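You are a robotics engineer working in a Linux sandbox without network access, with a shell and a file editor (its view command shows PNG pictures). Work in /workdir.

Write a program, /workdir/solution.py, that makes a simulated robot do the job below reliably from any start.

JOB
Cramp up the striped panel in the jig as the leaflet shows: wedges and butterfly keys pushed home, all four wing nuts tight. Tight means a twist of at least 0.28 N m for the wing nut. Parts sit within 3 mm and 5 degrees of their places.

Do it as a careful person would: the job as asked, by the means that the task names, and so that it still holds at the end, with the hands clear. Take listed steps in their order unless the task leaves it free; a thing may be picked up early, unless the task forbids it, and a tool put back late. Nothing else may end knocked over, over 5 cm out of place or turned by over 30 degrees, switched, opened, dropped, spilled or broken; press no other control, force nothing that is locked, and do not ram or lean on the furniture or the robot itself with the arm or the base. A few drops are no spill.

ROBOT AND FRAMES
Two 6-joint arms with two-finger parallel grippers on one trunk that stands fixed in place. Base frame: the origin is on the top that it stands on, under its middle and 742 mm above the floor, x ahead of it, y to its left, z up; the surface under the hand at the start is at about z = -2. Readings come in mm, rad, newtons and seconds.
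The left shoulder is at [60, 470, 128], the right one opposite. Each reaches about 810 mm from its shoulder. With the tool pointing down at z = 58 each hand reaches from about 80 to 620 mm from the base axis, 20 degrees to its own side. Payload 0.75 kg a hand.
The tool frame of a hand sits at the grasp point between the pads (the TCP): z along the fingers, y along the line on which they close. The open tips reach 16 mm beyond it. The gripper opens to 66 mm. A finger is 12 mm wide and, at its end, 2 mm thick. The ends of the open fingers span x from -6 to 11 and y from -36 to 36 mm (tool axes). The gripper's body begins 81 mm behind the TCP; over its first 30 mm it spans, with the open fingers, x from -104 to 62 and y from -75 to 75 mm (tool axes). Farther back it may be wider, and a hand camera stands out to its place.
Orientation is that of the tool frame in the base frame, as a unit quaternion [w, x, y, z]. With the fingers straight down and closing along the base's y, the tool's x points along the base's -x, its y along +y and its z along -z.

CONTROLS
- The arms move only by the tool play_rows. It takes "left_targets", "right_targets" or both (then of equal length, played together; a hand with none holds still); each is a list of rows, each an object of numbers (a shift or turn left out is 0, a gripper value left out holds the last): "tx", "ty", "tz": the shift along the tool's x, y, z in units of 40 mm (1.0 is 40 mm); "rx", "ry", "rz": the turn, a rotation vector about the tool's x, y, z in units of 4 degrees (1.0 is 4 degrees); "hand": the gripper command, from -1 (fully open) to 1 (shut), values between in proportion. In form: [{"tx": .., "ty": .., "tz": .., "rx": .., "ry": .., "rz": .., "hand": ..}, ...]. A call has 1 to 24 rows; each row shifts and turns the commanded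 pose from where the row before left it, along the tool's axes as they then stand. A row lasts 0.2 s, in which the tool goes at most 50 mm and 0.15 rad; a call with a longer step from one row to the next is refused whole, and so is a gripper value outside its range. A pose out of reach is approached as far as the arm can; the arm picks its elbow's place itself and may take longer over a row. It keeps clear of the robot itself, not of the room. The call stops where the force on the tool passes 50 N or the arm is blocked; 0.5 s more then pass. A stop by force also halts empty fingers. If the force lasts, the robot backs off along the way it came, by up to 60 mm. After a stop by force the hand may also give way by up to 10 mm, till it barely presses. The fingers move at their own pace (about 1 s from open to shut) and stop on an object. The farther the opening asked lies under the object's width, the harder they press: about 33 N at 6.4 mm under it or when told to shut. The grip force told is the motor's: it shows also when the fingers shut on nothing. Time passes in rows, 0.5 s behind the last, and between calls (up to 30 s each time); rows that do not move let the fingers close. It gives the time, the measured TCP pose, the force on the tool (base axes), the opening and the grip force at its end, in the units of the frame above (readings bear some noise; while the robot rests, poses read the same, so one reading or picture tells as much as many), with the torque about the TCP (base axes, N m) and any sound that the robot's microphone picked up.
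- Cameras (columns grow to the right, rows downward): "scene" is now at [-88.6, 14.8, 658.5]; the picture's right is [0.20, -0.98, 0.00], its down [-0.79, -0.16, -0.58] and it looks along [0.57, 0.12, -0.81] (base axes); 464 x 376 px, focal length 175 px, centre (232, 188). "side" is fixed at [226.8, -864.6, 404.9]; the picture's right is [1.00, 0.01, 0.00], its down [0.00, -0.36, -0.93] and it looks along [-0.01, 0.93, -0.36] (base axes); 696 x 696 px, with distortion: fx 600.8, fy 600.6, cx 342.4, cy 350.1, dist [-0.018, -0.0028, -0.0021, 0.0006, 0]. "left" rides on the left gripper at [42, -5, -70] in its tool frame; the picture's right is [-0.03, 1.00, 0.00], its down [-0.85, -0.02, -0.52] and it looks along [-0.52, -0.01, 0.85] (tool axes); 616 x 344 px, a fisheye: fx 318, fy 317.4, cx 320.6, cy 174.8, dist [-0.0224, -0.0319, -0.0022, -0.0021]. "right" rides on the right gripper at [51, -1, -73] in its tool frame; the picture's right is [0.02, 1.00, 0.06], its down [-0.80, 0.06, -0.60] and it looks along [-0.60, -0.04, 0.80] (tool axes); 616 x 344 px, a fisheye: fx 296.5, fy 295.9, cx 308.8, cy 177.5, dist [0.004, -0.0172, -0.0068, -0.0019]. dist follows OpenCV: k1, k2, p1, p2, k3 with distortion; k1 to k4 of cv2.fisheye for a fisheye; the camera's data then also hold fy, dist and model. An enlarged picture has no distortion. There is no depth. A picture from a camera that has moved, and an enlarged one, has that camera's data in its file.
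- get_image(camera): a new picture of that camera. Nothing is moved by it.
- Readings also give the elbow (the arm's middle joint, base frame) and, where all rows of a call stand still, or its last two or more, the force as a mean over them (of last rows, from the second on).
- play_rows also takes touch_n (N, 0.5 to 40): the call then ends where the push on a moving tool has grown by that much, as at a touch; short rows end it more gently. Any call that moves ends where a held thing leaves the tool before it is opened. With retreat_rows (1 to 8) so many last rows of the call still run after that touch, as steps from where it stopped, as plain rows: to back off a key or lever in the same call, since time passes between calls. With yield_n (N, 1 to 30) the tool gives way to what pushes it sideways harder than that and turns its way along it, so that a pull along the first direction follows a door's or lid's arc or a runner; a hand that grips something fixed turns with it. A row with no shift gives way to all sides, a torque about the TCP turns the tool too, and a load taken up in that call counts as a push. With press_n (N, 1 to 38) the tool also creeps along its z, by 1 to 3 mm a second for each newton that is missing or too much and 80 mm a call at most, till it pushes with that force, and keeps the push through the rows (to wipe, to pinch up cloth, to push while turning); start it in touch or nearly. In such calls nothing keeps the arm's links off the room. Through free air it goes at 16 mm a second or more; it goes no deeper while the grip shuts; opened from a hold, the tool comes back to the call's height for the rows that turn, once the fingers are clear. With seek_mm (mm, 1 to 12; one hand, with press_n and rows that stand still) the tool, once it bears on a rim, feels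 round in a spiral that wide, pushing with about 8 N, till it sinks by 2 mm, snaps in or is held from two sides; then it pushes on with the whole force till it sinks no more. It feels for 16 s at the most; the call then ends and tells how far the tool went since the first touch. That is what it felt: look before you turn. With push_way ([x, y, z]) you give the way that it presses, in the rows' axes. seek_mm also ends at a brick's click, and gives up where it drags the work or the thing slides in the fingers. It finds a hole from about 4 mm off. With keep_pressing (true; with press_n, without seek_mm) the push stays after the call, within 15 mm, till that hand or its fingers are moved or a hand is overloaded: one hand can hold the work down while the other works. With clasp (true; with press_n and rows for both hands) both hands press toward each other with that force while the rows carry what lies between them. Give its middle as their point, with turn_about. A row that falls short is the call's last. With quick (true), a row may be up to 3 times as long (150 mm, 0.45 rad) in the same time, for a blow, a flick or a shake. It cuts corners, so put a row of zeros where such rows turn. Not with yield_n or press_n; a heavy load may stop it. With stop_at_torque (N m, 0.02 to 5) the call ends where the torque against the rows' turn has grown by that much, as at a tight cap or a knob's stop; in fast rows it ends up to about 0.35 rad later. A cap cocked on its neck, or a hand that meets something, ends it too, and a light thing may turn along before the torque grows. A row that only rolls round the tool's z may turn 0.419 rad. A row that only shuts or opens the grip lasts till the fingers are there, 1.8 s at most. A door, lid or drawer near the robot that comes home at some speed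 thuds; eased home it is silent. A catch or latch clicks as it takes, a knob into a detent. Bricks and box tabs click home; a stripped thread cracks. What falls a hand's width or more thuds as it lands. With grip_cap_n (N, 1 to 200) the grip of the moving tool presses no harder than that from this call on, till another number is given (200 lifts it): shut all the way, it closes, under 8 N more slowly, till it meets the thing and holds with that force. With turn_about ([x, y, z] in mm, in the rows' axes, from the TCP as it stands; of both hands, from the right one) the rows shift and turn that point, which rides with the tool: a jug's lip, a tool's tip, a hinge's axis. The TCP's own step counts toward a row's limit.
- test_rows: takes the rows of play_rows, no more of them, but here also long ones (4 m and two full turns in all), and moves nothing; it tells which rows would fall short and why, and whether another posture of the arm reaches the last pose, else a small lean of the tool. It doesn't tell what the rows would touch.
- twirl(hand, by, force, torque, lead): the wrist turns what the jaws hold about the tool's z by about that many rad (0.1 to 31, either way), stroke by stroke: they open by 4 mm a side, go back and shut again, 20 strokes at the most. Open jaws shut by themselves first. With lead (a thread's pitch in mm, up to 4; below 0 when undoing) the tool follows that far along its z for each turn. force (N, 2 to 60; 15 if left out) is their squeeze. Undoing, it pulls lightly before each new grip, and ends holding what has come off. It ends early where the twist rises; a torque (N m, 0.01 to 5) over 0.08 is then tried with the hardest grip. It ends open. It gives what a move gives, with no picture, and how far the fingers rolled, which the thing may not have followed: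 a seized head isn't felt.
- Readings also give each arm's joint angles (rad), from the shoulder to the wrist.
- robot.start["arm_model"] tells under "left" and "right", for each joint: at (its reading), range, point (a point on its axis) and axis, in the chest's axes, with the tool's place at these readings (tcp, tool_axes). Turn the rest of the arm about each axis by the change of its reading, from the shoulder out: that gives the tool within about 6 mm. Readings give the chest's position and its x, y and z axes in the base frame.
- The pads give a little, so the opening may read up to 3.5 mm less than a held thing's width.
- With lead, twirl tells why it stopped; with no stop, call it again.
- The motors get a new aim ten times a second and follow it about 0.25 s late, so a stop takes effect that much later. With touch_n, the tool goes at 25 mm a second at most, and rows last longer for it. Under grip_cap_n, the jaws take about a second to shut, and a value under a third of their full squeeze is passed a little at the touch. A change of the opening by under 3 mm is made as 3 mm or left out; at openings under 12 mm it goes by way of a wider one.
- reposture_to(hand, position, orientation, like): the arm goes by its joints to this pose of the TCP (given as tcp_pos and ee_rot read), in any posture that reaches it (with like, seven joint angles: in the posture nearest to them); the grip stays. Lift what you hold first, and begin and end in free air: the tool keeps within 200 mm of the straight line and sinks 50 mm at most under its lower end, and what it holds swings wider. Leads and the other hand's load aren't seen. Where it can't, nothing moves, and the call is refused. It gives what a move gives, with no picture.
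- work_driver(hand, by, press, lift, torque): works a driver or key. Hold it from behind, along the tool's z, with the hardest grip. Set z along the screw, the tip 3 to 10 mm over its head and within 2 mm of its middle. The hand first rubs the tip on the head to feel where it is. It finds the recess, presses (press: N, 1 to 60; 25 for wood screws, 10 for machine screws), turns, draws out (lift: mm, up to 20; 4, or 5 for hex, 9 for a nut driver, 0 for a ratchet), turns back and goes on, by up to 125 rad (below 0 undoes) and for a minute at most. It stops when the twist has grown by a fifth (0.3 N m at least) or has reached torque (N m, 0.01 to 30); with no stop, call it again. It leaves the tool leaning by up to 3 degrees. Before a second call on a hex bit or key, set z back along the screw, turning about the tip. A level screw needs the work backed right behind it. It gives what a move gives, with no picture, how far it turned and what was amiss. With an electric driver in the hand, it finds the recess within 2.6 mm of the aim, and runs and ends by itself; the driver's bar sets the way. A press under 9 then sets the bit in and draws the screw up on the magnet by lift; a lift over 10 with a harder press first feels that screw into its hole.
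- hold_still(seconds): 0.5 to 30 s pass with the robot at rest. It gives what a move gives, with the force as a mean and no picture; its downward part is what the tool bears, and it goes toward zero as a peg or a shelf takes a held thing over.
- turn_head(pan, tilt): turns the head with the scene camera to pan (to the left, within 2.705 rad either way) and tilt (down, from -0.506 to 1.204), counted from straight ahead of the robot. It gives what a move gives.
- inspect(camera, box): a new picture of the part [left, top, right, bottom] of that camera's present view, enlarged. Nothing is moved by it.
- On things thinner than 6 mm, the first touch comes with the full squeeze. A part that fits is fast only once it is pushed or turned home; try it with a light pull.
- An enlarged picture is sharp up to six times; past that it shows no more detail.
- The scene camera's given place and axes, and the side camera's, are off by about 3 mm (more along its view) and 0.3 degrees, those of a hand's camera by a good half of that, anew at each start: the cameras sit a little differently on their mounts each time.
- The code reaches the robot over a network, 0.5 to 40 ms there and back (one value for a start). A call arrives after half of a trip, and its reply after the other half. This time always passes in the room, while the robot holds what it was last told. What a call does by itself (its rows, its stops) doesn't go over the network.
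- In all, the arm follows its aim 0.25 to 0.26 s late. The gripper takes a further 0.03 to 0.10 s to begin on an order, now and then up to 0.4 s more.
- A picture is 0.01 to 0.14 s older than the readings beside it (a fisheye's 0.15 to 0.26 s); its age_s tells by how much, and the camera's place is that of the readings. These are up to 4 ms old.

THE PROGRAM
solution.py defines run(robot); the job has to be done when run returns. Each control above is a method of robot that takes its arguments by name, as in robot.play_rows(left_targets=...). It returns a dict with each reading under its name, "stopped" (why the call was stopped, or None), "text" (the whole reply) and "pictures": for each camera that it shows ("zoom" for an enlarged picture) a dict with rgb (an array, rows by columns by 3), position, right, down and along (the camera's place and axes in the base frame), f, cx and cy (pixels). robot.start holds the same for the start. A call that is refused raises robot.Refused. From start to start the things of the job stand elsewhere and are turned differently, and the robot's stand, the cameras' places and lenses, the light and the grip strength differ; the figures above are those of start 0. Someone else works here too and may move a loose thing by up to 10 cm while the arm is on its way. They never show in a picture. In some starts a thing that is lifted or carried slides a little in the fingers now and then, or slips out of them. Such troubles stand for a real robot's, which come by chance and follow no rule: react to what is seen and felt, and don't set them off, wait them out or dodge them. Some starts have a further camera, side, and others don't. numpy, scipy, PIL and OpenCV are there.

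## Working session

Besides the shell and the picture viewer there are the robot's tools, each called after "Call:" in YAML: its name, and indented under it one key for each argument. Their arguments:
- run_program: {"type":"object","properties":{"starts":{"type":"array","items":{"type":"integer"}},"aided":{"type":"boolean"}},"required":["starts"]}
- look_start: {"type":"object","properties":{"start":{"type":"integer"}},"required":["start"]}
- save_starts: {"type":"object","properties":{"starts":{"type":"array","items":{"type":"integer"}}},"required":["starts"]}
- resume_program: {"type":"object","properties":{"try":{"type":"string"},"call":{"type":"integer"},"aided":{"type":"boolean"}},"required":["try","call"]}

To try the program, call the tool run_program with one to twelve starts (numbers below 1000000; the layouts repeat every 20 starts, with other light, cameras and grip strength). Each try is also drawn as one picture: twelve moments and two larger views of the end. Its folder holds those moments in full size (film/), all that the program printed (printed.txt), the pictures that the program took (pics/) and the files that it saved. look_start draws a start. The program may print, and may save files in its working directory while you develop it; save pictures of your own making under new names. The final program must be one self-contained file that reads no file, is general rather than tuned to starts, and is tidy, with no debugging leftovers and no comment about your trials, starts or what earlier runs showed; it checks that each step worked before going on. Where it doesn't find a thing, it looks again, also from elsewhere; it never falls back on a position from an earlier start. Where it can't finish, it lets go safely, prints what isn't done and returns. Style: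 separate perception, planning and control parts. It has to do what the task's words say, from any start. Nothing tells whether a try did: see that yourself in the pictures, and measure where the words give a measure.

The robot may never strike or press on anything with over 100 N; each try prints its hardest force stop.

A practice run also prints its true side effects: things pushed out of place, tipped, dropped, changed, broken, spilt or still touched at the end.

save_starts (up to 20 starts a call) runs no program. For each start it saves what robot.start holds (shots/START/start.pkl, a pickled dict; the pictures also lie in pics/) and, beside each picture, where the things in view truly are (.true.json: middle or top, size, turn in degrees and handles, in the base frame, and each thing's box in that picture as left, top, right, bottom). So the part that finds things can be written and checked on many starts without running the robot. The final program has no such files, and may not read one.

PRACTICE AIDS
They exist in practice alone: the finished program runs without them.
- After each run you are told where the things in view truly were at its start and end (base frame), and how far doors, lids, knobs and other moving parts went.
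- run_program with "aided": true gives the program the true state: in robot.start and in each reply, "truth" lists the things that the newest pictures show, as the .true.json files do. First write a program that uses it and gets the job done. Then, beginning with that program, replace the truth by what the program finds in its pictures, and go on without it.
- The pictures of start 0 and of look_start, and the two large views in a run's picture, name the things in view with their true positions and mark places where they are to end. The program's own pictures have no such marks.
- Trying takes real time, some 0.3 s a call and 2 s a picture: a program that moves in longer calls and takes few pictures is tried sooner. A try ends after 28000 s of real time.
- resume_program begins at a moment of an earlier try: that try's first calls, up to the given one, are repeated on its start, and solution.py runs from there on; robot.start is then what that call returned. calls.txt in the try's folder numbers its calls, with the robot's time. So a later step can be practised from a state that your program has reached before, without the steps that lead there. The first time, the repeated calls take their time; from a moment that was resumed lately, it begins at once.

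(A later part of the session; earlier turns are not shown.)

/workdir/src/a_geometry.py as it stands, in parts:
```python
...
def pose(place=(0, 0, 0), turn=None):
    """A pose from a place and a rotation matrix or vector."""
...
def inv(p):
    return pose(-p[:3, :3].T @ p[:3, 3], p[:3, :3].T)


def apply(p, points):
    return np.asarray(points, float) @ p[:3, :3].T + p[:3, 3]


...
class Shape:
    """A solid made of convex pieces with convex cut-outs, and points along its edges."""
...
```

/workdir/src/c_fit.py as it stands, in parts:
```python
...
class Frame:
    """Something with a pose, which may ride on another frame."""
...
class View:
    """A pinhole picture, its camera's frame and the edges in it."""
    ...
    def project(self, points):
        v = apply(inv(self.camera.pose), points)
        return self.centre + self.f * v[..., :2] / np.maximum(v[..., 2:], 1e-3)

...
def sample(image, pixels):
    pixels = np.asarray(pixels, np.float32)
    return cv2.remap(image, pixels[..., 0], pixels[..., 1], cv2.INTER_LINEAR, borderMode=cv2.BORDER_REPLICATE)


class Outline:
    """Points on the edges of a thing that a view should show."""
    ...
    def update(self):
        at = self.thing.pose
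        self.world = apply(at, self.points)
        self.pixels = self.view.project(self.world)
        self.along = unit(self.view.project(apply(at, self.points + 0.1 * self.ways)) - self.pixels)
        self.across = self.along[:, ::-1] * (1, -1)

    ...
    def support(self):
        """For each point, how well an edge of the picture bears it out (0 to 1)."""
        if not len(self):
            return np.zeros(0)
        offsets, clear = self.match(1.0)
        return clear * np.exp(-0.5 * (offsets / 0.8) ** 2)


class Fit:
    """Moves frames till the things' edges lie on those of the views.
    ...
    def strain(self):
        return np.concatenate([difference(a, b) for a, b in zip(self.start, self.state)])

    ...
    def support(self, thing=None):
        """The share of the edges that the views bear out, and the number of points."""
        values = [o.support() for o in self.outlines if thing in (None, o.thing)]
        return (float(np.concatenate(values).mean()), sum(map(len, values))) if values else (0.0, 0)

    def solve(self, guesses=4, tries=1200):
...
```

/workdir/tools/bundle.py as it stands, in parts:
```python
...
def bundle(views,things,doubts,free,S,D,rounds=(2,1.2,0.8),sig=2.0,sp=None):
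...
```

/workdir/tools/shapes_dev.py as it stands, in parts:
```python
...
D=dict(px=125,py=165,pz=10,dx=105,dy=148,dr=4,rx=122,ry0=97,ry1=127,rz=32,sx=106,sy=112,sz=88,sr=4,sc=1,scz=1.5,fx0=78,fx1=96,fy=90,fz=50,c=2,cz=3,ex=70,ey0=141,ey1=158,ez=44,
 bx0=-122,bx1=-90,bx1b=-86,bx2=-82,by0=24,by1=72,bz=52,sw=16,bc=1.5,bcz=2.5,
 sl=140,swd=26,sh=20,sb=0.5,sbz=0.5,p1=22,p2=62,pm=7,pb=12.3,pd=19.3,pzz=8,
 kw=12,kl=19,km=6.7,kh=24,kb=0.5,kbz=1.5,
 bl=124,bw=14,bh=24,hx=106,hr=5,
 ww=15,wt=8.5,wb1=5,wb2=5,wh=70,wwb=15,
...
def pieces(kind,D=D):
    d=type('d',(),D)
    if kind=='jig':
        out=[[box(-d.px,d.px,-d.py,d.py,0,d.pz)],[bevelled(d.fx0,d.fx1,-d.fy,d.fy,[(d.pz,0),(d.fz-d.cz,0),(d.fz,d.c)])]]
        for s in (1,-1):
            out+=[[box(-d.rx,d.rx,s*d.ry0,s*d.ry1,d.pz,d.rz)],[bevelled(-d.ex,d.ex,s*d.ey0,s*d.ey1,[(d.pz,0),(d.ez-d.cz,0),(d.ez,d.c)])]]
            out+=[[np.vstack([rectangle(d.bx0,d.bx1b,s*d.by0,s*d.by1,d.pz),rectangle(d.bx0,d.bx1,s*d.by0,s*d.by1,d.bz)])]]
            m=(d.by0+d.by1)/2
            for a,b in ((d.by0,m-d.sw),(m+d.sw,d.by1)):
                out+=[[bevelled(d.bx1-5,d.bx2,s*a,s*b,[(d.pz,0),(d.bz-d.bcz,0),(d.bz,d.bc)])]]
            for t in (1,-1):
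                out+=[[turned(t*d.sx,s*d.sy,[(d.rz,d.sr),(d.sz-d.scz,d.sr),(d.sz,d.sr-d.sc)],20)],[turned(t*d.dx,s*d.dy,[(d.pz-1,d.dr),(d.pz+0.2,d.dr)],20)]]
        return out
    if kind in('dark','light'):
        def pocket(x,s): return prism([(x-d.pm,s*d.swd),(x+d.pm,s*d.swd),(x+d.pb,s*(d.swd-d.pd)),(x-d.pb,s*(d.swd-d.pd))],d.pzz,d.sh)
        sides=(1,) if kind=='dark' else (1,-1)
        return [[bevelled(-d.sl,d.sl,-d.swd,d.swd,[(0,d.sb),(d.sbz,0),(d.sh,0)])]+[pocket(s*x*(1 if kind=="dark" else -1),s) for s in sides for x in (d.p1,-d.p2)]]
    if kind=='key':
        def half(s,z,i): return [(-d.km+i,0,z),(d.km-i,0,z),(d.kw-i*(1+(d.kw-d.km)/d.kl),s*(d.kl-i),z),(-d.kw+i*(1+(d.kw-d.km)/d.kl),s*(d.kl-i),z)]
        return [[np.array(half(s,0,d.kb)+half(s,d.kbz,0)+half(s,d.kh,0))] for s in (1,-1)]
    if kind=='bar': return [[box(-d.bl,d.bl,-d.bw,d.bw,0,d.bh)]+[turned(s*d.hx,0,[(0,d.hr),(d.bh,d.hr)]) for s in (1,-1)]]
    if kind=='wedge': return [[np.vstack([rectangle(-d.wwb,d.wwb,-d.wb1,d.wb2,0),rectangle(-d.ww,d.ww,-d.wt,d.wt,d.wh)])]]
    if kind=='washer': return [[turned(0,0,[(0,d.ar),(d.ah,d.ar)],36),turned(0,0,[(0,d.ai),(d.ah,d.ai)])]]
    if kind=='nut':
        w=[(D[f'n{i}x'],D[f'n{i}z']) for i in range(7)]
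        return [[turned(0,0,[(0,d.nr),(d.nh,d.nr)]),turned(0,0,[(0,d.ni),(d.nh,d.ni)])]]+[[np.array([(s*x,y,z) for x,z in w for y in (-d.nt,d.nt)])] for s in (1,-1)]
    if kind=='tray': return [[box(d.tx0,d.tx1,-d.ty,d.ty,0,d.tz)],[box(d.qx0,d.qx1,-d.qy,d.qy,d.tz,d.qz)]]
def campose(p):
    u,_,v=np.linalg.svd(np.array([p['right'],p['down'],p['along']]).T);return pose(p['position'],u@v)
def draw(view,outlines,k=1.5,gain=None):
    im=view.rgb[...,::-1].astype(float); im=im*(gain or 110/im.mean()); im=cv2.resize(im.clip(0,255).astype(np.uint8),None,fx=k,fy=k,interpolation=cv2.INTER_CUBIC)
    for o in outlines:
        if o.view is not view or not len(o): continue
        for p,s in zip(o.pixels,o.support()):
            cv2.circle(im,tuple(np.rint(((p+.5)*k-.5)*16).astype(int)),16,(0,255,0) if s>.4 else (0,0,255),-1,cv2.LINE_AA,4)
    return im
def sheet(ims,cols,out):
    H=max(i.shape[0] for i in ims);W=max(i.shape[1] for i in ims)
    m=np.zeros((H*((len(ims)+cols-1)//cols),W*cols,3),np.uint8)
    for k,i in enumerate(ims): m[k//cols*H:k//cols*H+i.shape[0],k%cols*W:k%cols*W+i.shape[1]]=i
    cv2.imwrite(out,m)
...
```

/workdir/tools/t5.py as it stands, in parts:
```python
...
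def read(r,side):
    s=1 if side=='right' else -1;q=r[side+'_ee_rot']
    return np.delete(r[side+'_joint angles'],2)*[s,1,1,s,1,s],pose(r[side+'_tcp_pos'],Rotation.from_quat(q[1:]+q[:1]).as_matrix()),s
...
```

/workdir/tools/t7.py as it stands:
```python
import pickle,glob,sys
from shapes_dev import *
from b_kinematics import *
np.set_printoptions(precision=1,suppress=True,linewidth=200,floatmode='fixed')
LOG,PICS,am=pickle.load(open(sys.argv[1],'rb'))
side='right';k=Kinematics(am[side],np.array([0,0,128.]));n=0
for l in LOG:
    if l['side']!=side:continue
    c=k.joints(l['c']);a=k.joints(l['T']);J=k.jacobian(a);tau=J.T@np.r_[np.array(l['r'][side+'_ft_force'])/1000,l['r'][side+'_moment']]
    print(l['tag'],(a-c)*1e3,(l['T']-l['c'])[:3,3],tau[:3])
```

```bash
cd /workdir && python tools/t7.py runs/007_start13/log.pkl
```

```text
go [ -0.2  10.1 -12.6  11.5   5.0  -1.3] [1.2 3.3 0.4] [ 0.3 -0.2 -3.0]
B [ -8.7 -10.0  13.4  11.4  -1.0 -11.5] [-2.8 -2.6 -0.6] [-0.3  0.6  3.1]
A [-0.6  6.1 -3.6 11.5  0.0 -3.8] [-0.1  2.3 -0.9] [ 0.1 -0.6 -3.2]
B [ -8.6 -15.9  23.6  10.3  -6.8 -11.2] [-4.2 -3.7 -1.6] [-0.3  0.7  3.4]
A [-0.5  4.1  3.5 11.5 -5.1 -3.7] [-1.0  1.8 -2.3] [ 0.0 -0.0 -2.9]
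B [ -8.3 -13.2  21.5  10.3  -7.5 -10.9] [-3.6 -3.2 -1.9] [-0.2  1.0  3.5]
A [ 0.7  5.0 -2.7  8.6 -0.4 -1.7] [-0.2  2.1 -0.8] [ 0.3 -0.1 -2.9]
B [ -8.0 -12.1  14.2   8.5  -0.1 -10.1] [-3.0 -3.1 -0.1] [-0.1  0.7  3.3]
A [ 1.6  3.1 -2.7  8.6  1.5 -0.8] [-0.7  2.1 -0.2] [-0.2 -0.1 -3.2]
B [ -4.9 -11.2  16.2  10.3  -4.2  -7.4] [-3.5 -1.8 -1.0] [-0.2  0.7  3.2]
A [ 5.4  8.9 -6.4  8.6 -0.7  3.0] [ 0.0  4.0 -1.0] [ 0.0 -0.1 -2.8]
B [ -6.0  -6.9  16.8  12.0 -10.2  -9.0] [-2.5 -1.2 -2.6] [0.1 0.8 3.2]
A [-1.7  7.8 -3.4 11.5 -1.8 -4.9] [ 0.4  2.2 -1.5] [ 0.4 -0.2 -3.1]
B [-10.3 -10.8  19.9  10.3  -8.2 -12.8] [-2.7 -3.4 -2.2] [-0.2  0.9  3.4]
A [-0.2  4.4 -0.7  8.6 -1.8 -2.6] [-0.3  1.7 -1.2] [ 0.0 -0.0 -3.3]
B [-11.1  -9.7  17.6  10.3  -7.1 -13.6] [-2.2 -3.4 -1.9] [-0.4  0.9  3.5]
A [-0.8  9.5 -6.8  8.6 -0.9 -3.2] [ 1.2  2.4 -1.1] [-0.0  0.0 -2.7]
small [-0.4  6.8 -2.3  8.6 -2.6 -2.8] [ 0.3  2.0 -1.5] [ 0.1 -0.0 -2.6]
small [-0.6  5.4 -2.8  9.3 -3.4 -3.2] [ 0.5  2.2 -0.9] [ 0.2 -0.4 -2.7]
small [-0.8  4.6 -1.6 10.4 -2.2 -3.7] [-0.1  2.0 -1.0] [-0.0 -0.4 -3.6]
small [-0.5  5.6 -3.8 10.4 -1.0 -3.4] [ 0.2  2.3 -0.7] [ 0.2 -0.5 -3.3]
small [-0.7  5.0 -2.1 10.4 -2.1 -3.6] [ 0.0  2.1 -1.0] [ 0.3 -0.3 -3.0]
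small [-0.4  6.1 -4.2 10.4 -1.0 -3.3] [ 0.3  2.4 -0.7] [ 0.3 -0.5 -3.2]
small [-0.3  5.2 -3.9 10.4 -0.4 -3.2] [ 0.1  2.3 -0.5] [ 0.2 -0.5 -3.1]
small [ 0.6  4.6 -2.2 10.4 -1.5 -2.3] [-0.3  2.4 -0.8] [ 0.0 -0.3 -2.9]
small [ 1.0  4.2 -1.1 10.4 -2.2 -2.0] [-0.5  2.4 -1.0] [-0.0 -0.6 -3.5]
small [ 0.4  5.8 -2.5 11.5 -0.7 -2.9] [-0.4  2.5 -1.1] [ 0.0 -0.4 -3.2]
small [ 0.5  4.2 -1.5 11.5 -0.2 -2.8] [-0.8  2.3 -0.9] [ 0.2 -0.1 -3.0]
small [ 0.9  5.3 -3.6 11.5  0.9 -2.5] [-0.5  2.6 -0.6] [ 0.5 -0.3 -3.2]
small [ 1.2  6.3 -5.8 11.5  2.1 -2.2] [-0.2  2.9 -0.3] [-0.2 -0.4 -3.3]
small [ 1.7  7.5 -4.0 10.4 -2.6 -1.4] [ 0.2  3.1 -1.2] [ 0.4 -0.3 -2.7]
small [ 1.4  4.3 -0.5 10.4 -3.0 -1.6] [-0.6  2.5 -1.2] [ 0.5 -0.2 -2.9]
small [ 1.9  5.1 -2.4 10.4 -1.8 -1.2] [-0.4  2.8 -0.9] [ 0.2 -0.1 -2.9]
small [ 1.9  6.2 -3.6 10.4 -1.7 -1.1] [-0.1  3.0 -0.9] [ 0.5 -0.6 -3.3]
small [ 2.3  7.4 -5.6 10.4 -0.9 -0.8] [ 0.2  3.3 -0.7] [ 0.2 -0.2 -2.8]
small [ 0.5  4.6  0.9 10.4 -4.7 -2.7] [-0.5  2.2 -1.7] [ 0.2 -0.2 -3.3]
small [ 0.9  5.4 -0.9 10.4 -3.6 -2.2] [-0.3  2.5 -1.4] [ 0.5 -0.1 -2.8]
small [ 1.3  6.5 -2.8 10.4 -2.8 -1.9] [ 0.0  2.8 -1.2] [ 0.3 -0.1 -2.8]
small [ 1.6  7.5 -5.0 10.4 -1.6 -1.6] [ 0.3  3.1 -0.9] [ 0.2 -0.4 -3.3]
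small [-0.9  5.8 -3.8 10.4 -1.1 -4.0] [ 0.3  2.2 -0.7] [ 0.1 -0.0 -3.0]
small [-0.7  7.2 -6.0 10.4 -0.3 -3.9] [ 0.7  2.5 -0.5] [ 0.2 -0.2 -3.0]
go [ -6.7 -11.5  19.3  10.4  -6.9  -9.6] [-3.6 -2.4 -1.9] [0.0 0.9 3.1]
dither [-5.6 -2.6  3.9 11.7 -6.0 -4.9] [-0.2  0.4 -0.3] [ 0.2 -0.4 -0.8]
dither [-11.0   4.0   1.8  12.2  -6.0  -8.5] [ 1.3 -0.6 -1.8] [-0.5  0.0 -1.3]
dither [-4.6 -1.8  7.6  7.5 -5.6 -2.7] [-0.9 -0.6 -1.6] [-0.3  0.5  0.7]
dither [-4.3  1.7  0.9  7.3  4.8 -4.3] [-1.0 -0.6 -0.8] [0.1 0.5 1.2]
dither [ 0.2  3.1  4.9 11.5 -5.5  1.0] [-1.4  1.8 -2.4] [0.3 0.8 0.3]
dither [-1.6 -3.0  7.2 10.4 -3.3 -0.5] [-2.0  0.5 -1.1] [-0.4  0.2  0.6]
dither [-5.1  3.4  2.9 10.4 -5.4 -2.0] [ 0.1  0.5 -1.9] [-0.1  0.1  0.4]
dither [ 0.1  2.9 -0.8  9.7  1.4  3.4] [-1.0  1.6 -0.7] [ 0.2  0.3 -0.9]
tiny [ 0.9  2.7 -0.6  8.6 -0.3  4.5] [-0.8  1.8 -0.7] [ 0.0  0.3 -1.0]
tiny [ 0.9  2.7 -0.6  8.6 -0.3  4.5] [-0.8  1.8 -0.7] [-0.1  0.2 -1.1]
tiny [ 0.9  2.7 -0.6  8.6 -0.3  4.5] [-0.8  1.8 -0.7] [ 0.4  0.1 -1.2]
tiny [ 0.9  2.7 -0.6  8.6 -0.3  4.5] [-0.8  1.8 -0.7] [ 0.1 -0.0 -1.6]
tiny [ 0.9  2.7 -0.6  8.6 -0.4  4.5] [-0.8  1.8 -0.7] [ 0.4  0.1 -1.4]
tiny [ 0.9  2.7 -0.6  8.6 -0.4  4.5] [-0.8  1.8 -0.7] [ 0.0  0.1 -1.3]
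tiny [ 0.9  2.7 -0.6  8.5 -0.4  4.5] [-0.8  1.8 -0.7] [-0.1  0.0 -1.3]
tiny [ 0.8  2.7 -0.7  8.5 -0.4  4.5] [-0.7  1.8 -0.7] [ 0.4  0.1 -1.4]
B2 [ -7.7 -10.7  17.4   8.5  -4.9  -5.4] [-2.8 -3.0 -1.4] [-0.3  0.9  3.4]
slow [ 5.8 10.8 -5.4  8.6 -3.6  7.4] [ 0.2  4.3 -1.9] [ 0.3 -0.1 -3.0]
B2 [-7.4 -5.1 11.2  8.5 -4.3 -5.2] [-1.4 -2.0 -1.5] [-0.4  0.9  3.3]
slow [ 6.4 10.2 -8.2  8.6 -0.2  8.0] [ 0.2  4.5 -0.9] [-0.1 -0.0 -2.9]
B2 [-6.5 -8.6 11.8  8.5 -1.5 -4.2] [-2.3 -2.2 -0.5] [-0.4  0.9  3.3]
slow [ 7.3 12.0 -8.8  8.6 -1.4  8.9] [ 0.4  5.0 -1.3] [ 0.3 -0.1 -3.0]
B2 [-9.0 -8.3 12.2  8.5 -2.1 -6.7] [-1.8 -2.9 -0.7] [-0.6  1.1  3.6]
slow [ 3.2  8.5 -5.0  8.6 -1.7  4.8] [ 0.2  3.3 -1.3] [ 0.2 -0.3 -3.1]
B2 [-6.3 -7.0 11.3  8.5 -2.5 -4.0] [-2.0 -1.9 -0.9] [-0.4  0.8  3.7]
slow [  4.5  13.9 -12.3   8.6   0.3   6.1] [ 1.5  4.6 -0.9] [ 0.1 -0.3 -3.2]
B2 [-5.5 -7.3 13.3  8.5 -4.3 -3.3] [-2.3 -1.8 -1.4] [-0.6  1.0  3.5]
slow [ 5.7 10.2 -8.1  8.6 -0.2  7.3] [ 0.3  4.3 -0.9] [ 0.4 -0.3 -3.1]
```

```bash
cd /workdir && cat > tools/t8.py <<'E'
import pickle,glob,sys
from shapes_dev import *
LOG,PICS,am=pickle.load(open('runs/006_start13/log.pkl','rb'))
def g(p,k):
    im=(255*(p['pic']['rgb'][...,::-1]/255.)**0.55).astype(np.uint8);return cv2.resize(im,None,fx=k,fy=k,interpolation=cv2.INTER_AREA)
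sheet([g(PICS[i],0.8) for i in (12,16,20)]+[g(PICS[i],0.708) for i in (0,3,9)],3,'view/a.png')
print([ (PICS[i]['gap'],PICS[i]['pic']['f']) for i in (12,14,16,18,20,22)])
E
python tools/t8.py
```

```text
[(65.9, 295.2), (50.0, 295.2), (33.1, 295.2), (16.9, 295.2), (6.1, 295.2), (0.0, 295.2)]
```

View /workdir/view/a.png

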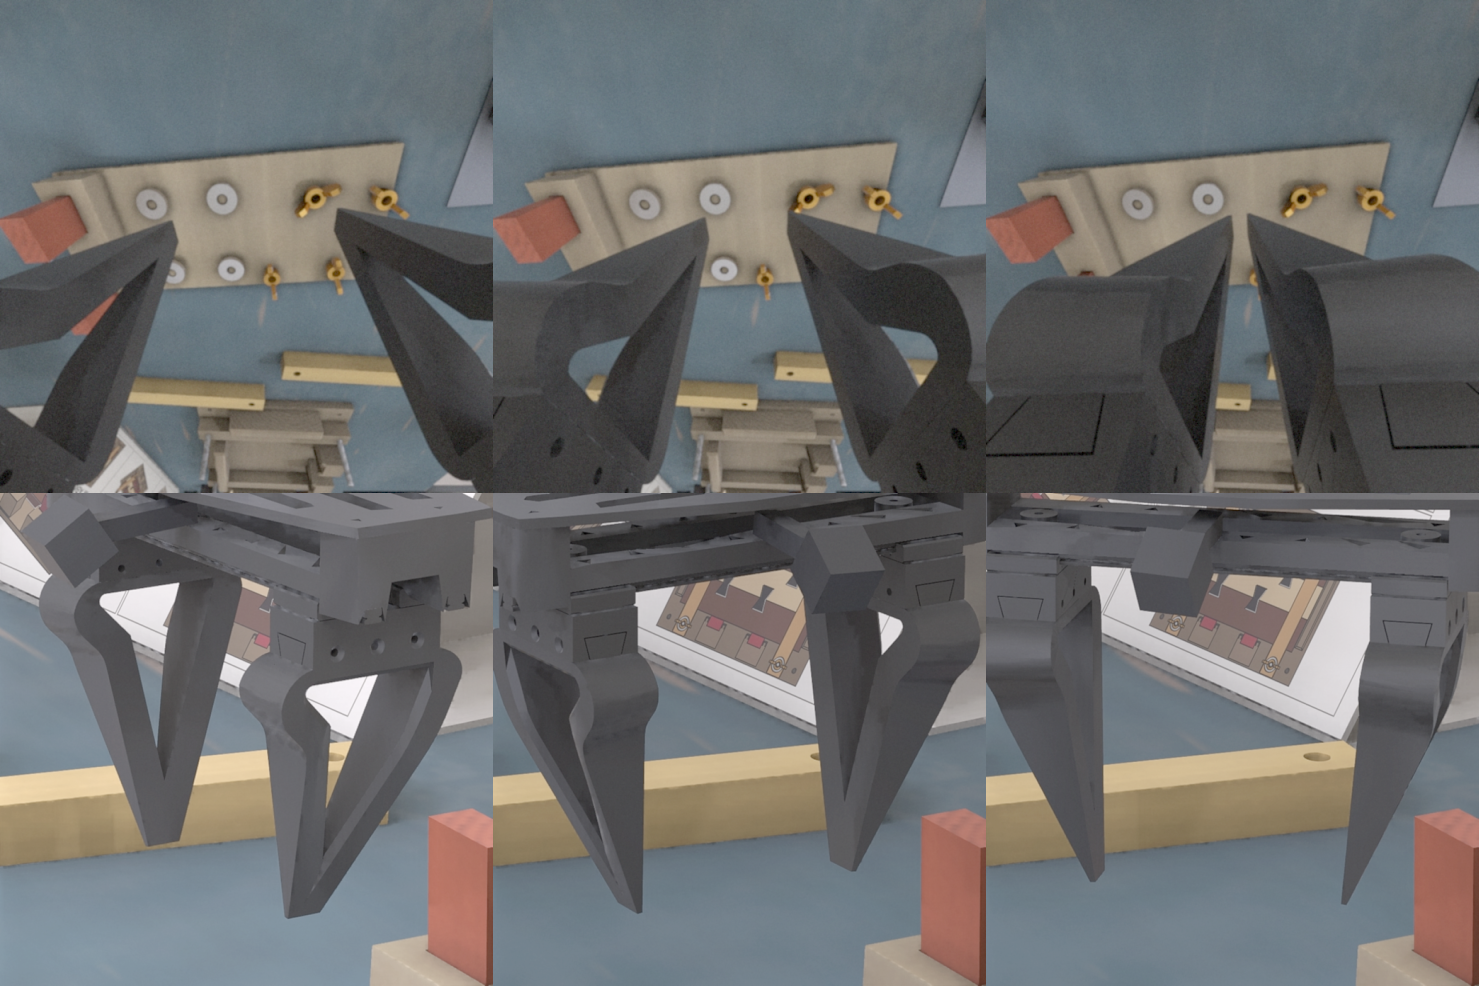

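```bash
cd /workdir && cat tools/bundle.py; cat shots/0/pics/000_left.json; python - <<'E'
import pickle
s=pickle.load(open('/workdir/shots/0/start.pkl','rb'));print(s.keys());print({k:v for k,v in s['pictures']['left'].items() if k!='rgb'})
E
```

```text
from shapes_dev import *
from scipy.spatial import cKDTree
def bundle(views,things,doubts,free,S,D,rounds=(2,1.2,0.8),sig=2.0,sp=None):
    kinds={t.kind for t in things}
    D0=dict(D)
    for reach in rounds:
        shapes={k:Shape(pieces(k,D),S,1.0 if k in('jig','tray','bar','dark','light') else 0.5) for k in kinds}
        for t in things: t.shape=shapes[t.kind]
        alt={}
        for n in free:
            D2=dict(D);D2[n]+=0.004
            for k in kinds:
                a=pieces(k,D);b=pieces(k,D2)
                if any(abs(np.asarray(x)-np.asarray(y)).max()>0 for p,q in zip(a,b) for x,y in zip(p,q)):
                    s=Shape(b,S,1.0 if k in('jig','tray','bar','dark','light') else 0.5);alt[n,k]=cKDTree(s.points)
        f=Fit(views,things,doubts,spacing=4)
        for fr,k in zip(f.frames,range(99)): f.start[k]=getattr(fr,'home',f.start[k])
        f.refine([reach]*2)
        A=[];b=[];w=[]
        for o in f.outlines:
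            off,cl=o.match(reach)
            J=np.einsum('ni,nik->nk',o.across,o.slopes(f.frames));K=np.zeros((len(o),len(free)))
            for j,n in enumerate(free):
                tr=alt.get((n,o.thing.kind))
                if tr is None: continue
                d=tr.data[tr.query(o.points)[1]]-o.points;d-=o.ways*(d*o.ways).sum(1)[:,None]
                d[np.linalg.norm(d,axis=1)>0.02]=0
                K[:,j]=((o.view.project(apply(o.thing.pose,o.points+d))-o.pixels)*o.across).sum(1)/0.004
            A.append(np.c_[J,K].astype(np.float32));b.append(off);w.append(cl/np.sqrt(1+np.bincount(o.lines)[o.lines]/10))
        A=np.vstack(A).astype(float);b=np.concatenate(b);w=np.concatenate(w);n=len(f.prior)
        P=np.eye(n+len(free))/sig**2;P[:n,:n]=f.stiffness;e=np.r_[f.strain(),[D[k]-D0[k] for k in free]];x=np.zeros(len(P))
        for _ in range(8):
            ww=w/(1+((b-A@x)/reach)**2)**2
            C=np.linalg.inv(A.T@(A*ww[:,None])+P);x=C@(A.T@(ww*b)-P@e)
        f.move(f.state,x[:n])
        for j,k in enumerate(free): D[k]=round(D[k]+x[n+j],3)
        print('reach',reach,'support',f.support())
    print(', '.join(f'{k}={D[k]:.2f}({np.sqrt(C[n+j,n+j]):.2f})' for j,k in enumerate(free)))
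    return f
{"position": [261.4, 177.7, 314.3], "right": [0.0313, 0.9994, 0.0195], "down": [0.8624, -0.0369, 0.5048], "along": [0.5051, 0.0009, -0.8631], "f": 318.0, "cx": 320.6, "cy": 174.8, "fy": 317.4, "dist": [-0.0224, -0.0319, -0.0022, -0.0021], "model": "fisheye", "age_s": 0.178}dict_keys(['stopped', 'text', 'time_s', 'left_tcp_pos', 'left_ee_rot', 'left_ft_force', 'left_moment', 'left_finger_gap', 'left_grasp_force', 'left_joint angles', 'left_elbow', 'right_tcp_pos', 'right_ee_rot', 'right_ft_force', 'right_moment', 'right_finger_gap', 'right_grasp_force', 'right_joint angles', 'right_elbow', 'chest position', 'chest axes', 'head pan, tilt', 'pictures', 'arm_model'])
{'position': array([261.4, 177.7, 314.3]), 'right': array([0.0313, 0.9994, 0.0195]), 'down': array([ 0.8624, -0.0369,  0.5048]), 'along': array([ 0.5051,  0.0009, -0.8631]), 'f': 318.0, 'cx': 320.6, 'cy': 174.8, 'fy': 317.4, 'dist': array([-0.0224, -0.0319, -0.0022, -0.0021]), 'model': 'fisheye', 'age_s': 0.178}
```

```bash
cd /workdir && python - <<'E'
s=open('tools/shapes_dev.py').read()
s=s.replace("    if kind=='tray':","""    if kind in('fingerp','fingerm'):
        s=1 if kind=='fingerp' else -1
        def slab(pts): return np.array([(x,s*y,z) for x,z,t in pts for y in (d.gy,t)])
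        far=slab([(d.gx0,d.gz,d.gt),(d.gx0+d.gw,d.gz,d.gt),(d.gfx,d.gfz,d.gft),(d.gfx+d.gfw,d.gfz,d.gft)])
        near=slab([(d.gx1,d.gz,d.gt),(d.gx1-d.gw2,d.gz,d.gt),(d.gnx,d.gnz,d.gnt),(d.gnx-d.gnw,d.gnz,d.gnt)])
        a=np.arange(20)*np.pi/10
        kn=slab([(d.gkx+d.gkr*np.cos(t),d.gkz+d.gkr*np.sin(t),d.gkt) for t in a]+[(d.gnx,d.gnz,d.gnt),(d.gnx-d.gnw,d.gnz-3,d.gnt)])
        base=slab([(d.gfx,d.gfz,d.gft),(d.gfx,d.gfz-4,d.gft),(d.gfx+5,d.gfz-8,d.gft),(d.gfx+5,-81,d.gft),(d.gbx,-81,d.gft),(d.gbx,d.gfz-4,d.gft)])
        return [[far],[near],[kn],[base]]
    if kind=='tray':""")
s+="D.update(gy=0,gx0=-3,gx1=6,gz=16,gt=2,gw=5,gw2=5,gfx=-26,gfz=-38,gft=20,gfw=5,gnx=16,gnz=-27,gnt=18,gnw=5,gkx=20,gkz=-40,gkr=9,gkt=20,gbx=22)\n"
open('tools/shapes_dev.py','w').write(s)
E
cat > tools/t9.py <<'E'
import pickle,glob,sys
from bundle import *
SH={k:Shape(pieces(k),1,0.5) for k in('fingerp','fingerm')}
def fingers(tool,gap):
    out=[]
    for k,s in(('fingerp',1),('fingerm',-1)):
        f=Frame(pose((0,s*gap/2,0)),tool,SH[k]);f.kind=k;out.append(f)
    return out
if __name__=='__main__':
  LOG,PICS,am=pickle.load(open('runs/006_start13/log.pkl','rb'))
  ims=[]
  for i in (12,16,20,0,3,9):
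    p=PICS[i];tool=Frame(p['R']);v=View(p['pic'],Frame(campose(p['pic'])));F=fingers(tool,p['gap'])
    f=Fit([v],F,{tool:[6,6,6,.04,.04,.04] if p['cam']=='side' else [.1,.1,.1,0,0,0]},spacing=3).solve(8,3000);print(f.support(),f.strain())
    ims.append(draw(v,f.outlines,0.8 if p['cam']!='side' else .708))
  sheet(ims,3,'view/a.png')
E
python tools/t9.py
```

```text
(0.06608722436497205, 980) [-1.97760743e-02  6.87607521e-03 -2.18370253e-02  8.00353111e-09
  7.97585970e-09 -4.59652294e-09]
(0.07364087551936366, 933) [ 6.24468514e-02  3.40939827e-02  2.08815254e-02  4.24191489e-08
 -3.55310838e-08  1.67158995e-09]
(0.10647112008458595, 935) [ 4.74105406e-03  1.74022360e-01  1.12605598e-02  2.31811009e-08
 -5.48977229e-09  1.41236207e-08]
(0.20815687288923, 2056) [ 7.74688103e-01  3.33244320e+00 -1.04360142e+01  6.15069769e-03
 -2.54303918e-02 -8.65232613e-02]
(0.18316056488974047, 2020) [ 2.27547745 -1.1632899  -2.85133768  0.04223583  0.00829034  0.0546439 ]
(0.2048492517192728, 1489) [ 3.56480933 -3.46370992 -9.4512019   0.02683779  0.02518177 -0.12922629]
```

View /workdir/view/a.png

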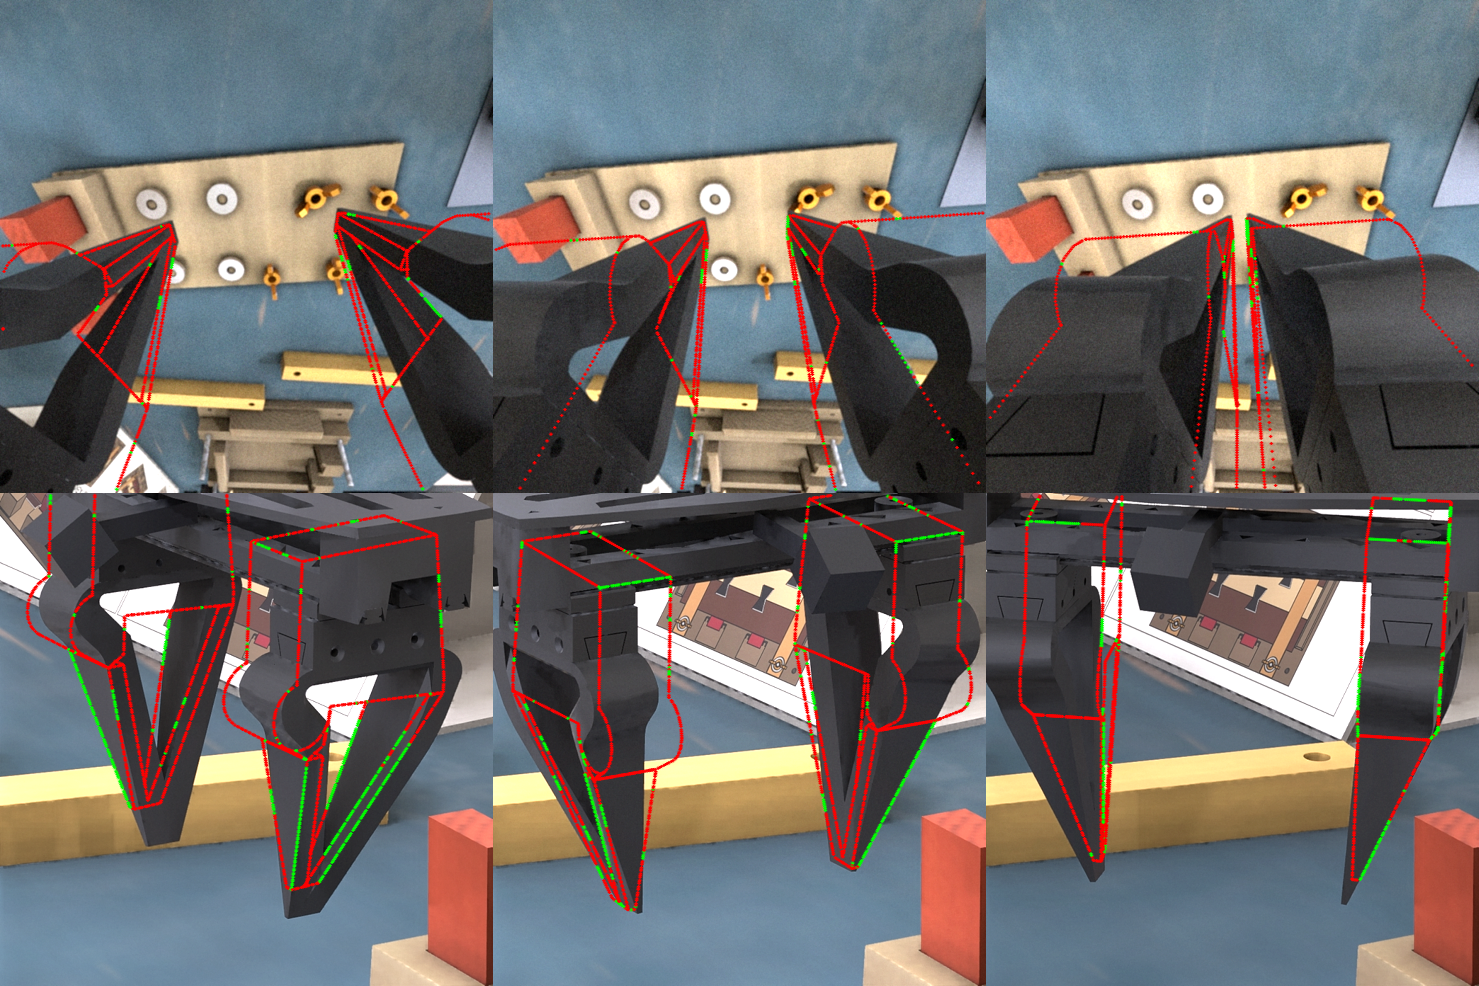

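```bash
cd /workdir && cat > tools/t10.py <<'E'
from t9 import *
ims=[]
for st,i,s in ((13,12,1),(13,14,-1),(9,14,1)):
    LOG,PICS,am=pickle.load(open(f'runs/006_start{st}/log.pkl','rb'))
    p=PICS[i];v=View(p['pic'],Frame(campose(p['pic'])));K=6
    xs=np.arange(-40,40,1/K);zs=np.arange(-70,25,1/K);xx,zz=np.meshgrid(xs,zs)
    P=np.stack([xx,np.full_like(xx,s*p['gap']/2),zz],-1);im=sample(v.rgb,v.project(apply(p['R'],P)))
    im=np.ascontiguousarray((255*(im[...,::-1]/255.)**0.5).astype(np.uint8))
    for x in range(-40,40,10):
        for z in range(-70,25,10):
            cv2.drawMarker(im,((x+40)*K,(z+70)*K),(0,255,255),0,5)
            if x==-40: cv2.putText(im,str(z),(2,(z+70)*K+4),0,.4,(0,0,255))
        cv2.putText(im,str(x),((x+40)*K-8,560),0,.4,(0,0,255))
    ims.append(im)
sheet(ims,3,'view/a.png')
E
python tools/t10.py
```

```text
(no output)
```

View /workdir/view/a.png

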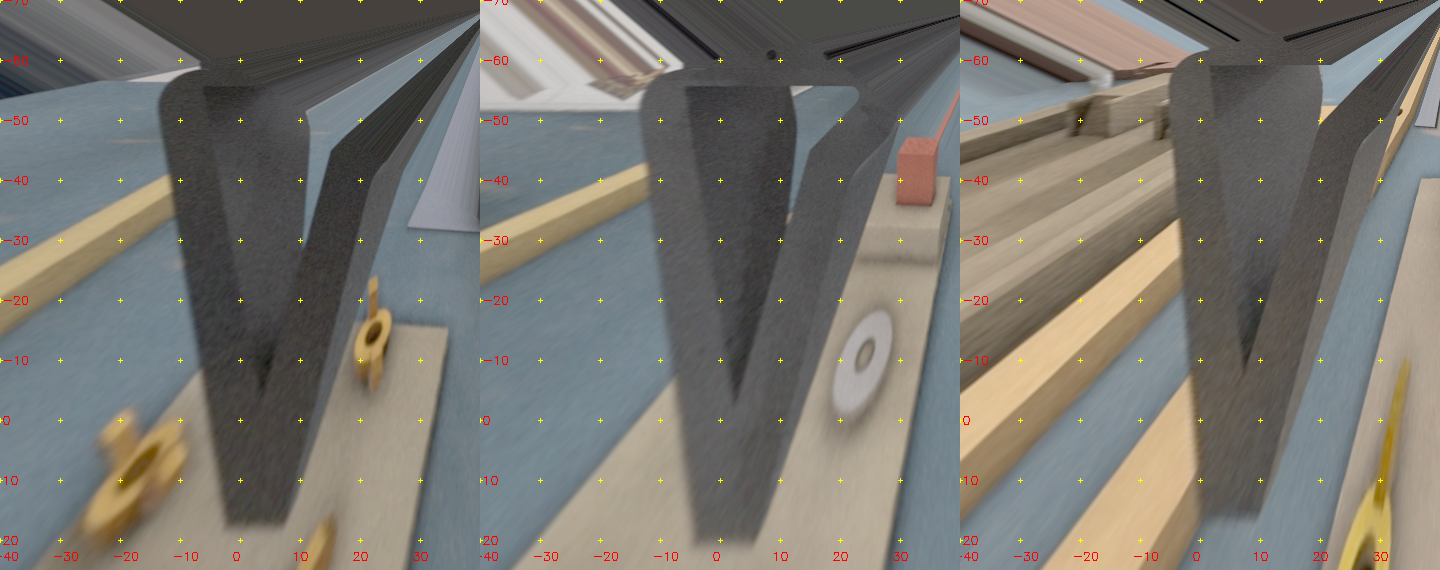

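```bash
cd /workdir && python - <<'E'
import re
s=open('tools/shapes_dev.py').read()
a=s.index("        far=slab");b=s.index("        return [[far]")
s=s[:a]+"""        far=slab([(d.gx0,d.gz,d.gt),(d.gx0+d.gw,d.gz,d.gt),(d.gfx,d.gfz,d.gft),(d.gfx+d.gfw,d.gfz,d.gft)]+[(d.gx0+(d.gfx-d.gx0)*.8,d.gz+(d.gfz-d.gz)*.8,d.gft),(d.gx0+d.gw+(d.gfx+d.gfw-d.gx0-d.gw)*.8,d.gz+(d.gfz-d.gz)*.8,d.gft)])
        near=slab([(d.gx1,d.gz,d.gt),(d.gx1-d.gw2,d.gz,d.gt),(d.gnx,d.gnz,d.gnt),(d.gnx-d.gnw,d.gnz,d.gnt)])
        a=np.arange(20)*np.pi/10
        kn=slab([(d.gkx+d.gkr*np.cos(t),d.gkz+d.gkr*np.sin(t),d.gkt) for t in a if np.cos(t)>0.5]+[(d.gnx,d.gnz,d.gkt),(d.gnx-d.gnw,d.gnz,d.gkt),(d.gnx-d.gnw+1,d.gnz-5,d.gkt)])
        base=slab([(d.gfx,d.gfz,d.gft),(d.gfx+4,d.gfz-3,d.gft),(d.gfx+4,-81,d.gft),(d.gbx,-81,d.gft),(d.gbx,d.gfz,d.gft)])
"""+s[b:]
s+="D.update(gy=0,gx0=-2,gx1=7.5,gz=16,gt=2,gw=7.5,gw2=7.5,gfx=-11.5,gfz=-56,gft=20,gfw=7.5,gnx=22.5,gnz=-41,gnt=20,gnw=7.5,gkx=23,gkz=-54,gkr=8,gkt=20,gbx=26)\n"
open('tools/shapes_dev.py','w').write(s)
E
sed -i 's/else \[.1,.1,.1,0,0,0\]/else [2,2,2,0,0,0]/' tools/t9.py; python tools/t9.py
```

```text
(0.2049649048574054, 974) [-2.01980449e+00  6.70606419e-01  3.98883304e+00 -2.76699127e-09
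  2.45179577e-08  3.51885676e-09]
(0.21398623299453504, 1024) [ 1.32095691e-01 -4.80062324e-01 -5.66015601e-01 -6.48956668e-08
 -1.35727520e-09  1.25954774e-09]
(0.2351984801516744, 985) [-4.97834197e-01  7.85011276e-01  1.51780553e+00  5.53300239e-08
 -4.33546612e-09  4.96555181e-08]
(0.2002280044224842, 2057) [-4.96185259  1.78177681 -0.67534746 -0.01109483  0.07872907  0.01137327]
(0.19604906705270866, 2014) [ 1.63704586 -2.25198329 -1.62066051  0.0166937   0.01258715 -0.03809118]
(0.27784121702328174, 1792) [-1.98707529e-01 -1.98798328e+00 -3.70399476e+00 -6.01576294e-02
  2.73997907e-02  1.63546104e-03]
```

View /workdir/view/a.png

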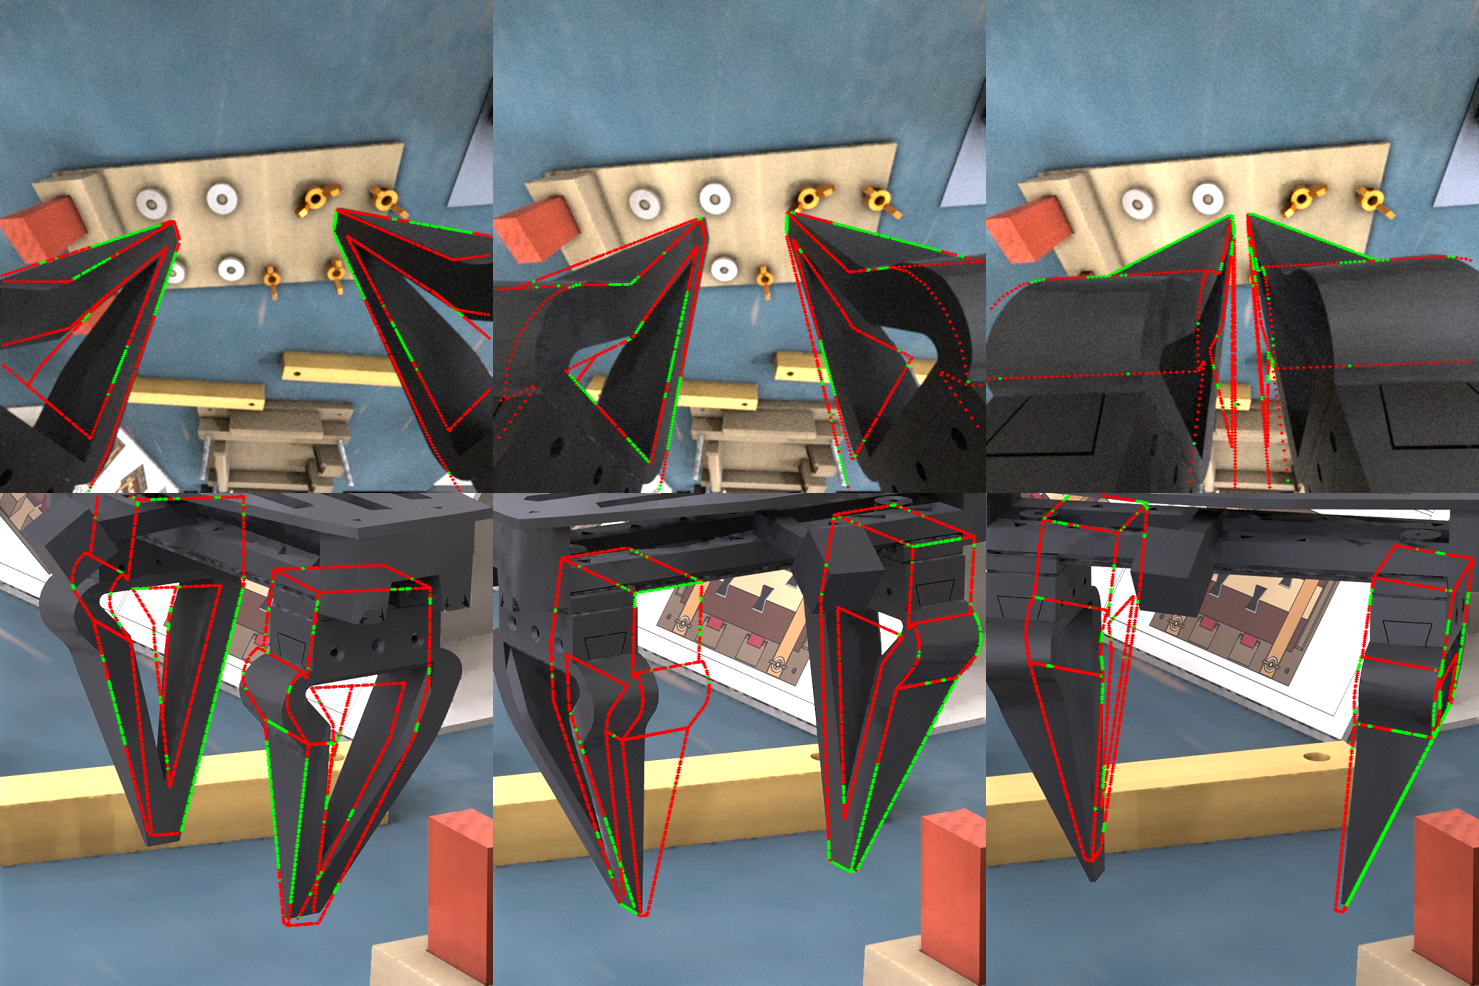

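```bash
cd /workdir && python - <<'E'
s=open('tools/shapes_dev.py').read()
s=s.replace("for y in (d.gy,t)])","for y in (d.gy+(d.gyb-d.gy)*(16-z)/72,t)])")
s+="D.update(gyb=6.5,gft=24,gnt=23,gkt=24,gfx=-22,gfz=-53,gnx=19,gnz=-37,gkx=19,gkz=-50,gbx=21,gfw=8,gnw=8)\n"
open('tools/shapes_dev.py','w').write(s)
E
cat > tools/t11.py <<'E'
from t9 import *
import c_fit
def undist(p,f=300):
    u,v=np.meshgrid(np.arange(616.),np.arange(400.));x=(u-307.5)/f;y=(v-199.5)/f;r=np.hypot(x,y);th=np.arctan(r);k=p['dist']
    d=th*(1+k[0]*th**2+k[1]*th**4+k[2]*th**6+k[3]*th**8)/r
    q=dict(p);q['rgb']=sample(p['rgb'],np.stack([p['f']*x*d+p['cx']-.5,p['fy']*y*d+p['cy']-.5],-1));q.update(f=f,cx=308,cy=200);return q
def trace(self):
    self.outlines=[o for o in (Outline(v,t,v.mine,self.spacing) for v in self.views for t in v.mine) if len(o)]
Fit.trace=trace
views=[];things=[];doubts={};show=[]
def add(pic,cam,gap):
    v=View(pic,cam);v.mine=fingers(None,gap);views.append(v);things.extend(v.mine);return v
for st in (13,9):
    LOG,PICS,am=pickle.load(open(f'runs/006_start{st}/log.pkl','rb'))
    cam=Frame(inv(PICS[12]['R'])@campose(PICS[12]['pic']));cam.home=cam.local;doubts[cam]=[1.7,1.7,2.5,.003,.003,.003]
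    vs=[add(PICS[i]['pic'],cam,PICS[i]['gap']) for i in (12,14,16,18,20)];Fit(vs,things,{cam:doubts[cam]}).solve(6)
    if st==13:show+=vs[::2]
    for i in (0,3,9):
        p=PICS[i];tool=Frame(np.eye(4));c=Frame(inv(p['R'])@campose(p['pic']),tool);tool.home=tool.local;doubts[tool]=[6,6,6,.04,.04,.04]
        v=add(p['pic'],c,p['gap']);Fit([v],things,{tool:doubts[tool]}).solve(10,4000)
        if st==13:show.append(v)
free=[k for k in D if k[0]=='g']
f=bundle(views,things,doubts,free,1,D,rounds=(6,4,3,2,1.2,.8))
sheet([draw(v,f.outlines,493/v.size[0]) for v in show],3,'view/a.png')
print({k:round(float(D[k]),2) for k in free})
SH.update({k:Shape(pieces(k),1,0.5) for k in('fingerp','fingerm')})
E=[]
for i in range(20):
    st=pickle.load(open(f'shots/{i}/start.pkl','rb'))
    for side in('left','right'):
        q=st[side+'_ee_rot'];T=pose(st[side+'_tcp_pos'],Rotation.from_quat(q[1:]+q[:1]).as_matrix());p=undist(st['pictures'][side])
        tool=Frame();c=Frame(inv(T)@campose(p),tool);v=add(p,c,st[side+'_finger_gap']);f=Fit([v],things,{tool:[2,2,2,.003,.003,.003]}).solve(6);E.append([*f.strain()[:3],f.support()[0],*c.local[:3,3]])
E=np.array(E);print(np.median(E,0).round(2),E.std(0).round(2),E.min(0).round(2),E.max(0).round(2))
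E
python tools/t11.py
```

```text
reach 6 support (0.15469664842420627, 16886)
reach 4 support (0.2975747967841396, 16859)
reach 3 support (0.3131151477772808, 16823)
reach 2 support (0.3773092184834035, 16878)
reach 1.2 support (0.17304895556317054, 16909)
reach 0.8 support (0.1959191586873264, 16912)
gy=-0.19(0.03), gx0=-1.17(0.68), gx1=9.06(0.68), gz=14.28(0.09), gt=1.12(0.06), gw=9.82(0.14), gw2=9.90(0.08), gfx=-25.52(0.67), gfz=-53.79(0.06), gft=24.11(0.05), gfw=10.20(0.06), gnx=19.89(0.67), gnz=-40.36(0.06), gnt=26.20(0.06), gnw=9.73(0.03), gkx=20.13(0.67), gkz=-52.62(0.05), gkr=8.29(0.03), gkt=25.50(0.04), gbx=20.18(0.67), gyb=7.11(0.02)
{'gy': -0.19, 'gx0': -1.17, 'gx1': 9.06, 'gz': 14.28, 'gt': 1.12, 'gw': 9.82, 'gw2': 9.9, 'gfx': -25.52, 'gfz': -53.79, 'gft': 24.11, 'gfw': 10.2, 'gnx': 19.89, 'gnz': -40.36, 'gnt': 26.2, 'gnw': 9.73, 'gkx': 20.13, 'gkz': -52.62, 'gkr': 8.29, 'gkt': 25.5, 'gbx': 20.18, 'gyb': 7.11}
[ 9.900e-01  7.000e-02 -2.080e+00  6.100e-01  4.866e+01  2.600e-01
 -7.310e+01] [1.63 0.73 1.85 0.04 3.56 4.97 2.01] [ -2.75  -1.43  -5.28   0.49  41.79  -8.94 -75.96] [  5.14   1.71   2.86   0.69  55.07   9.12 -69.12]
```

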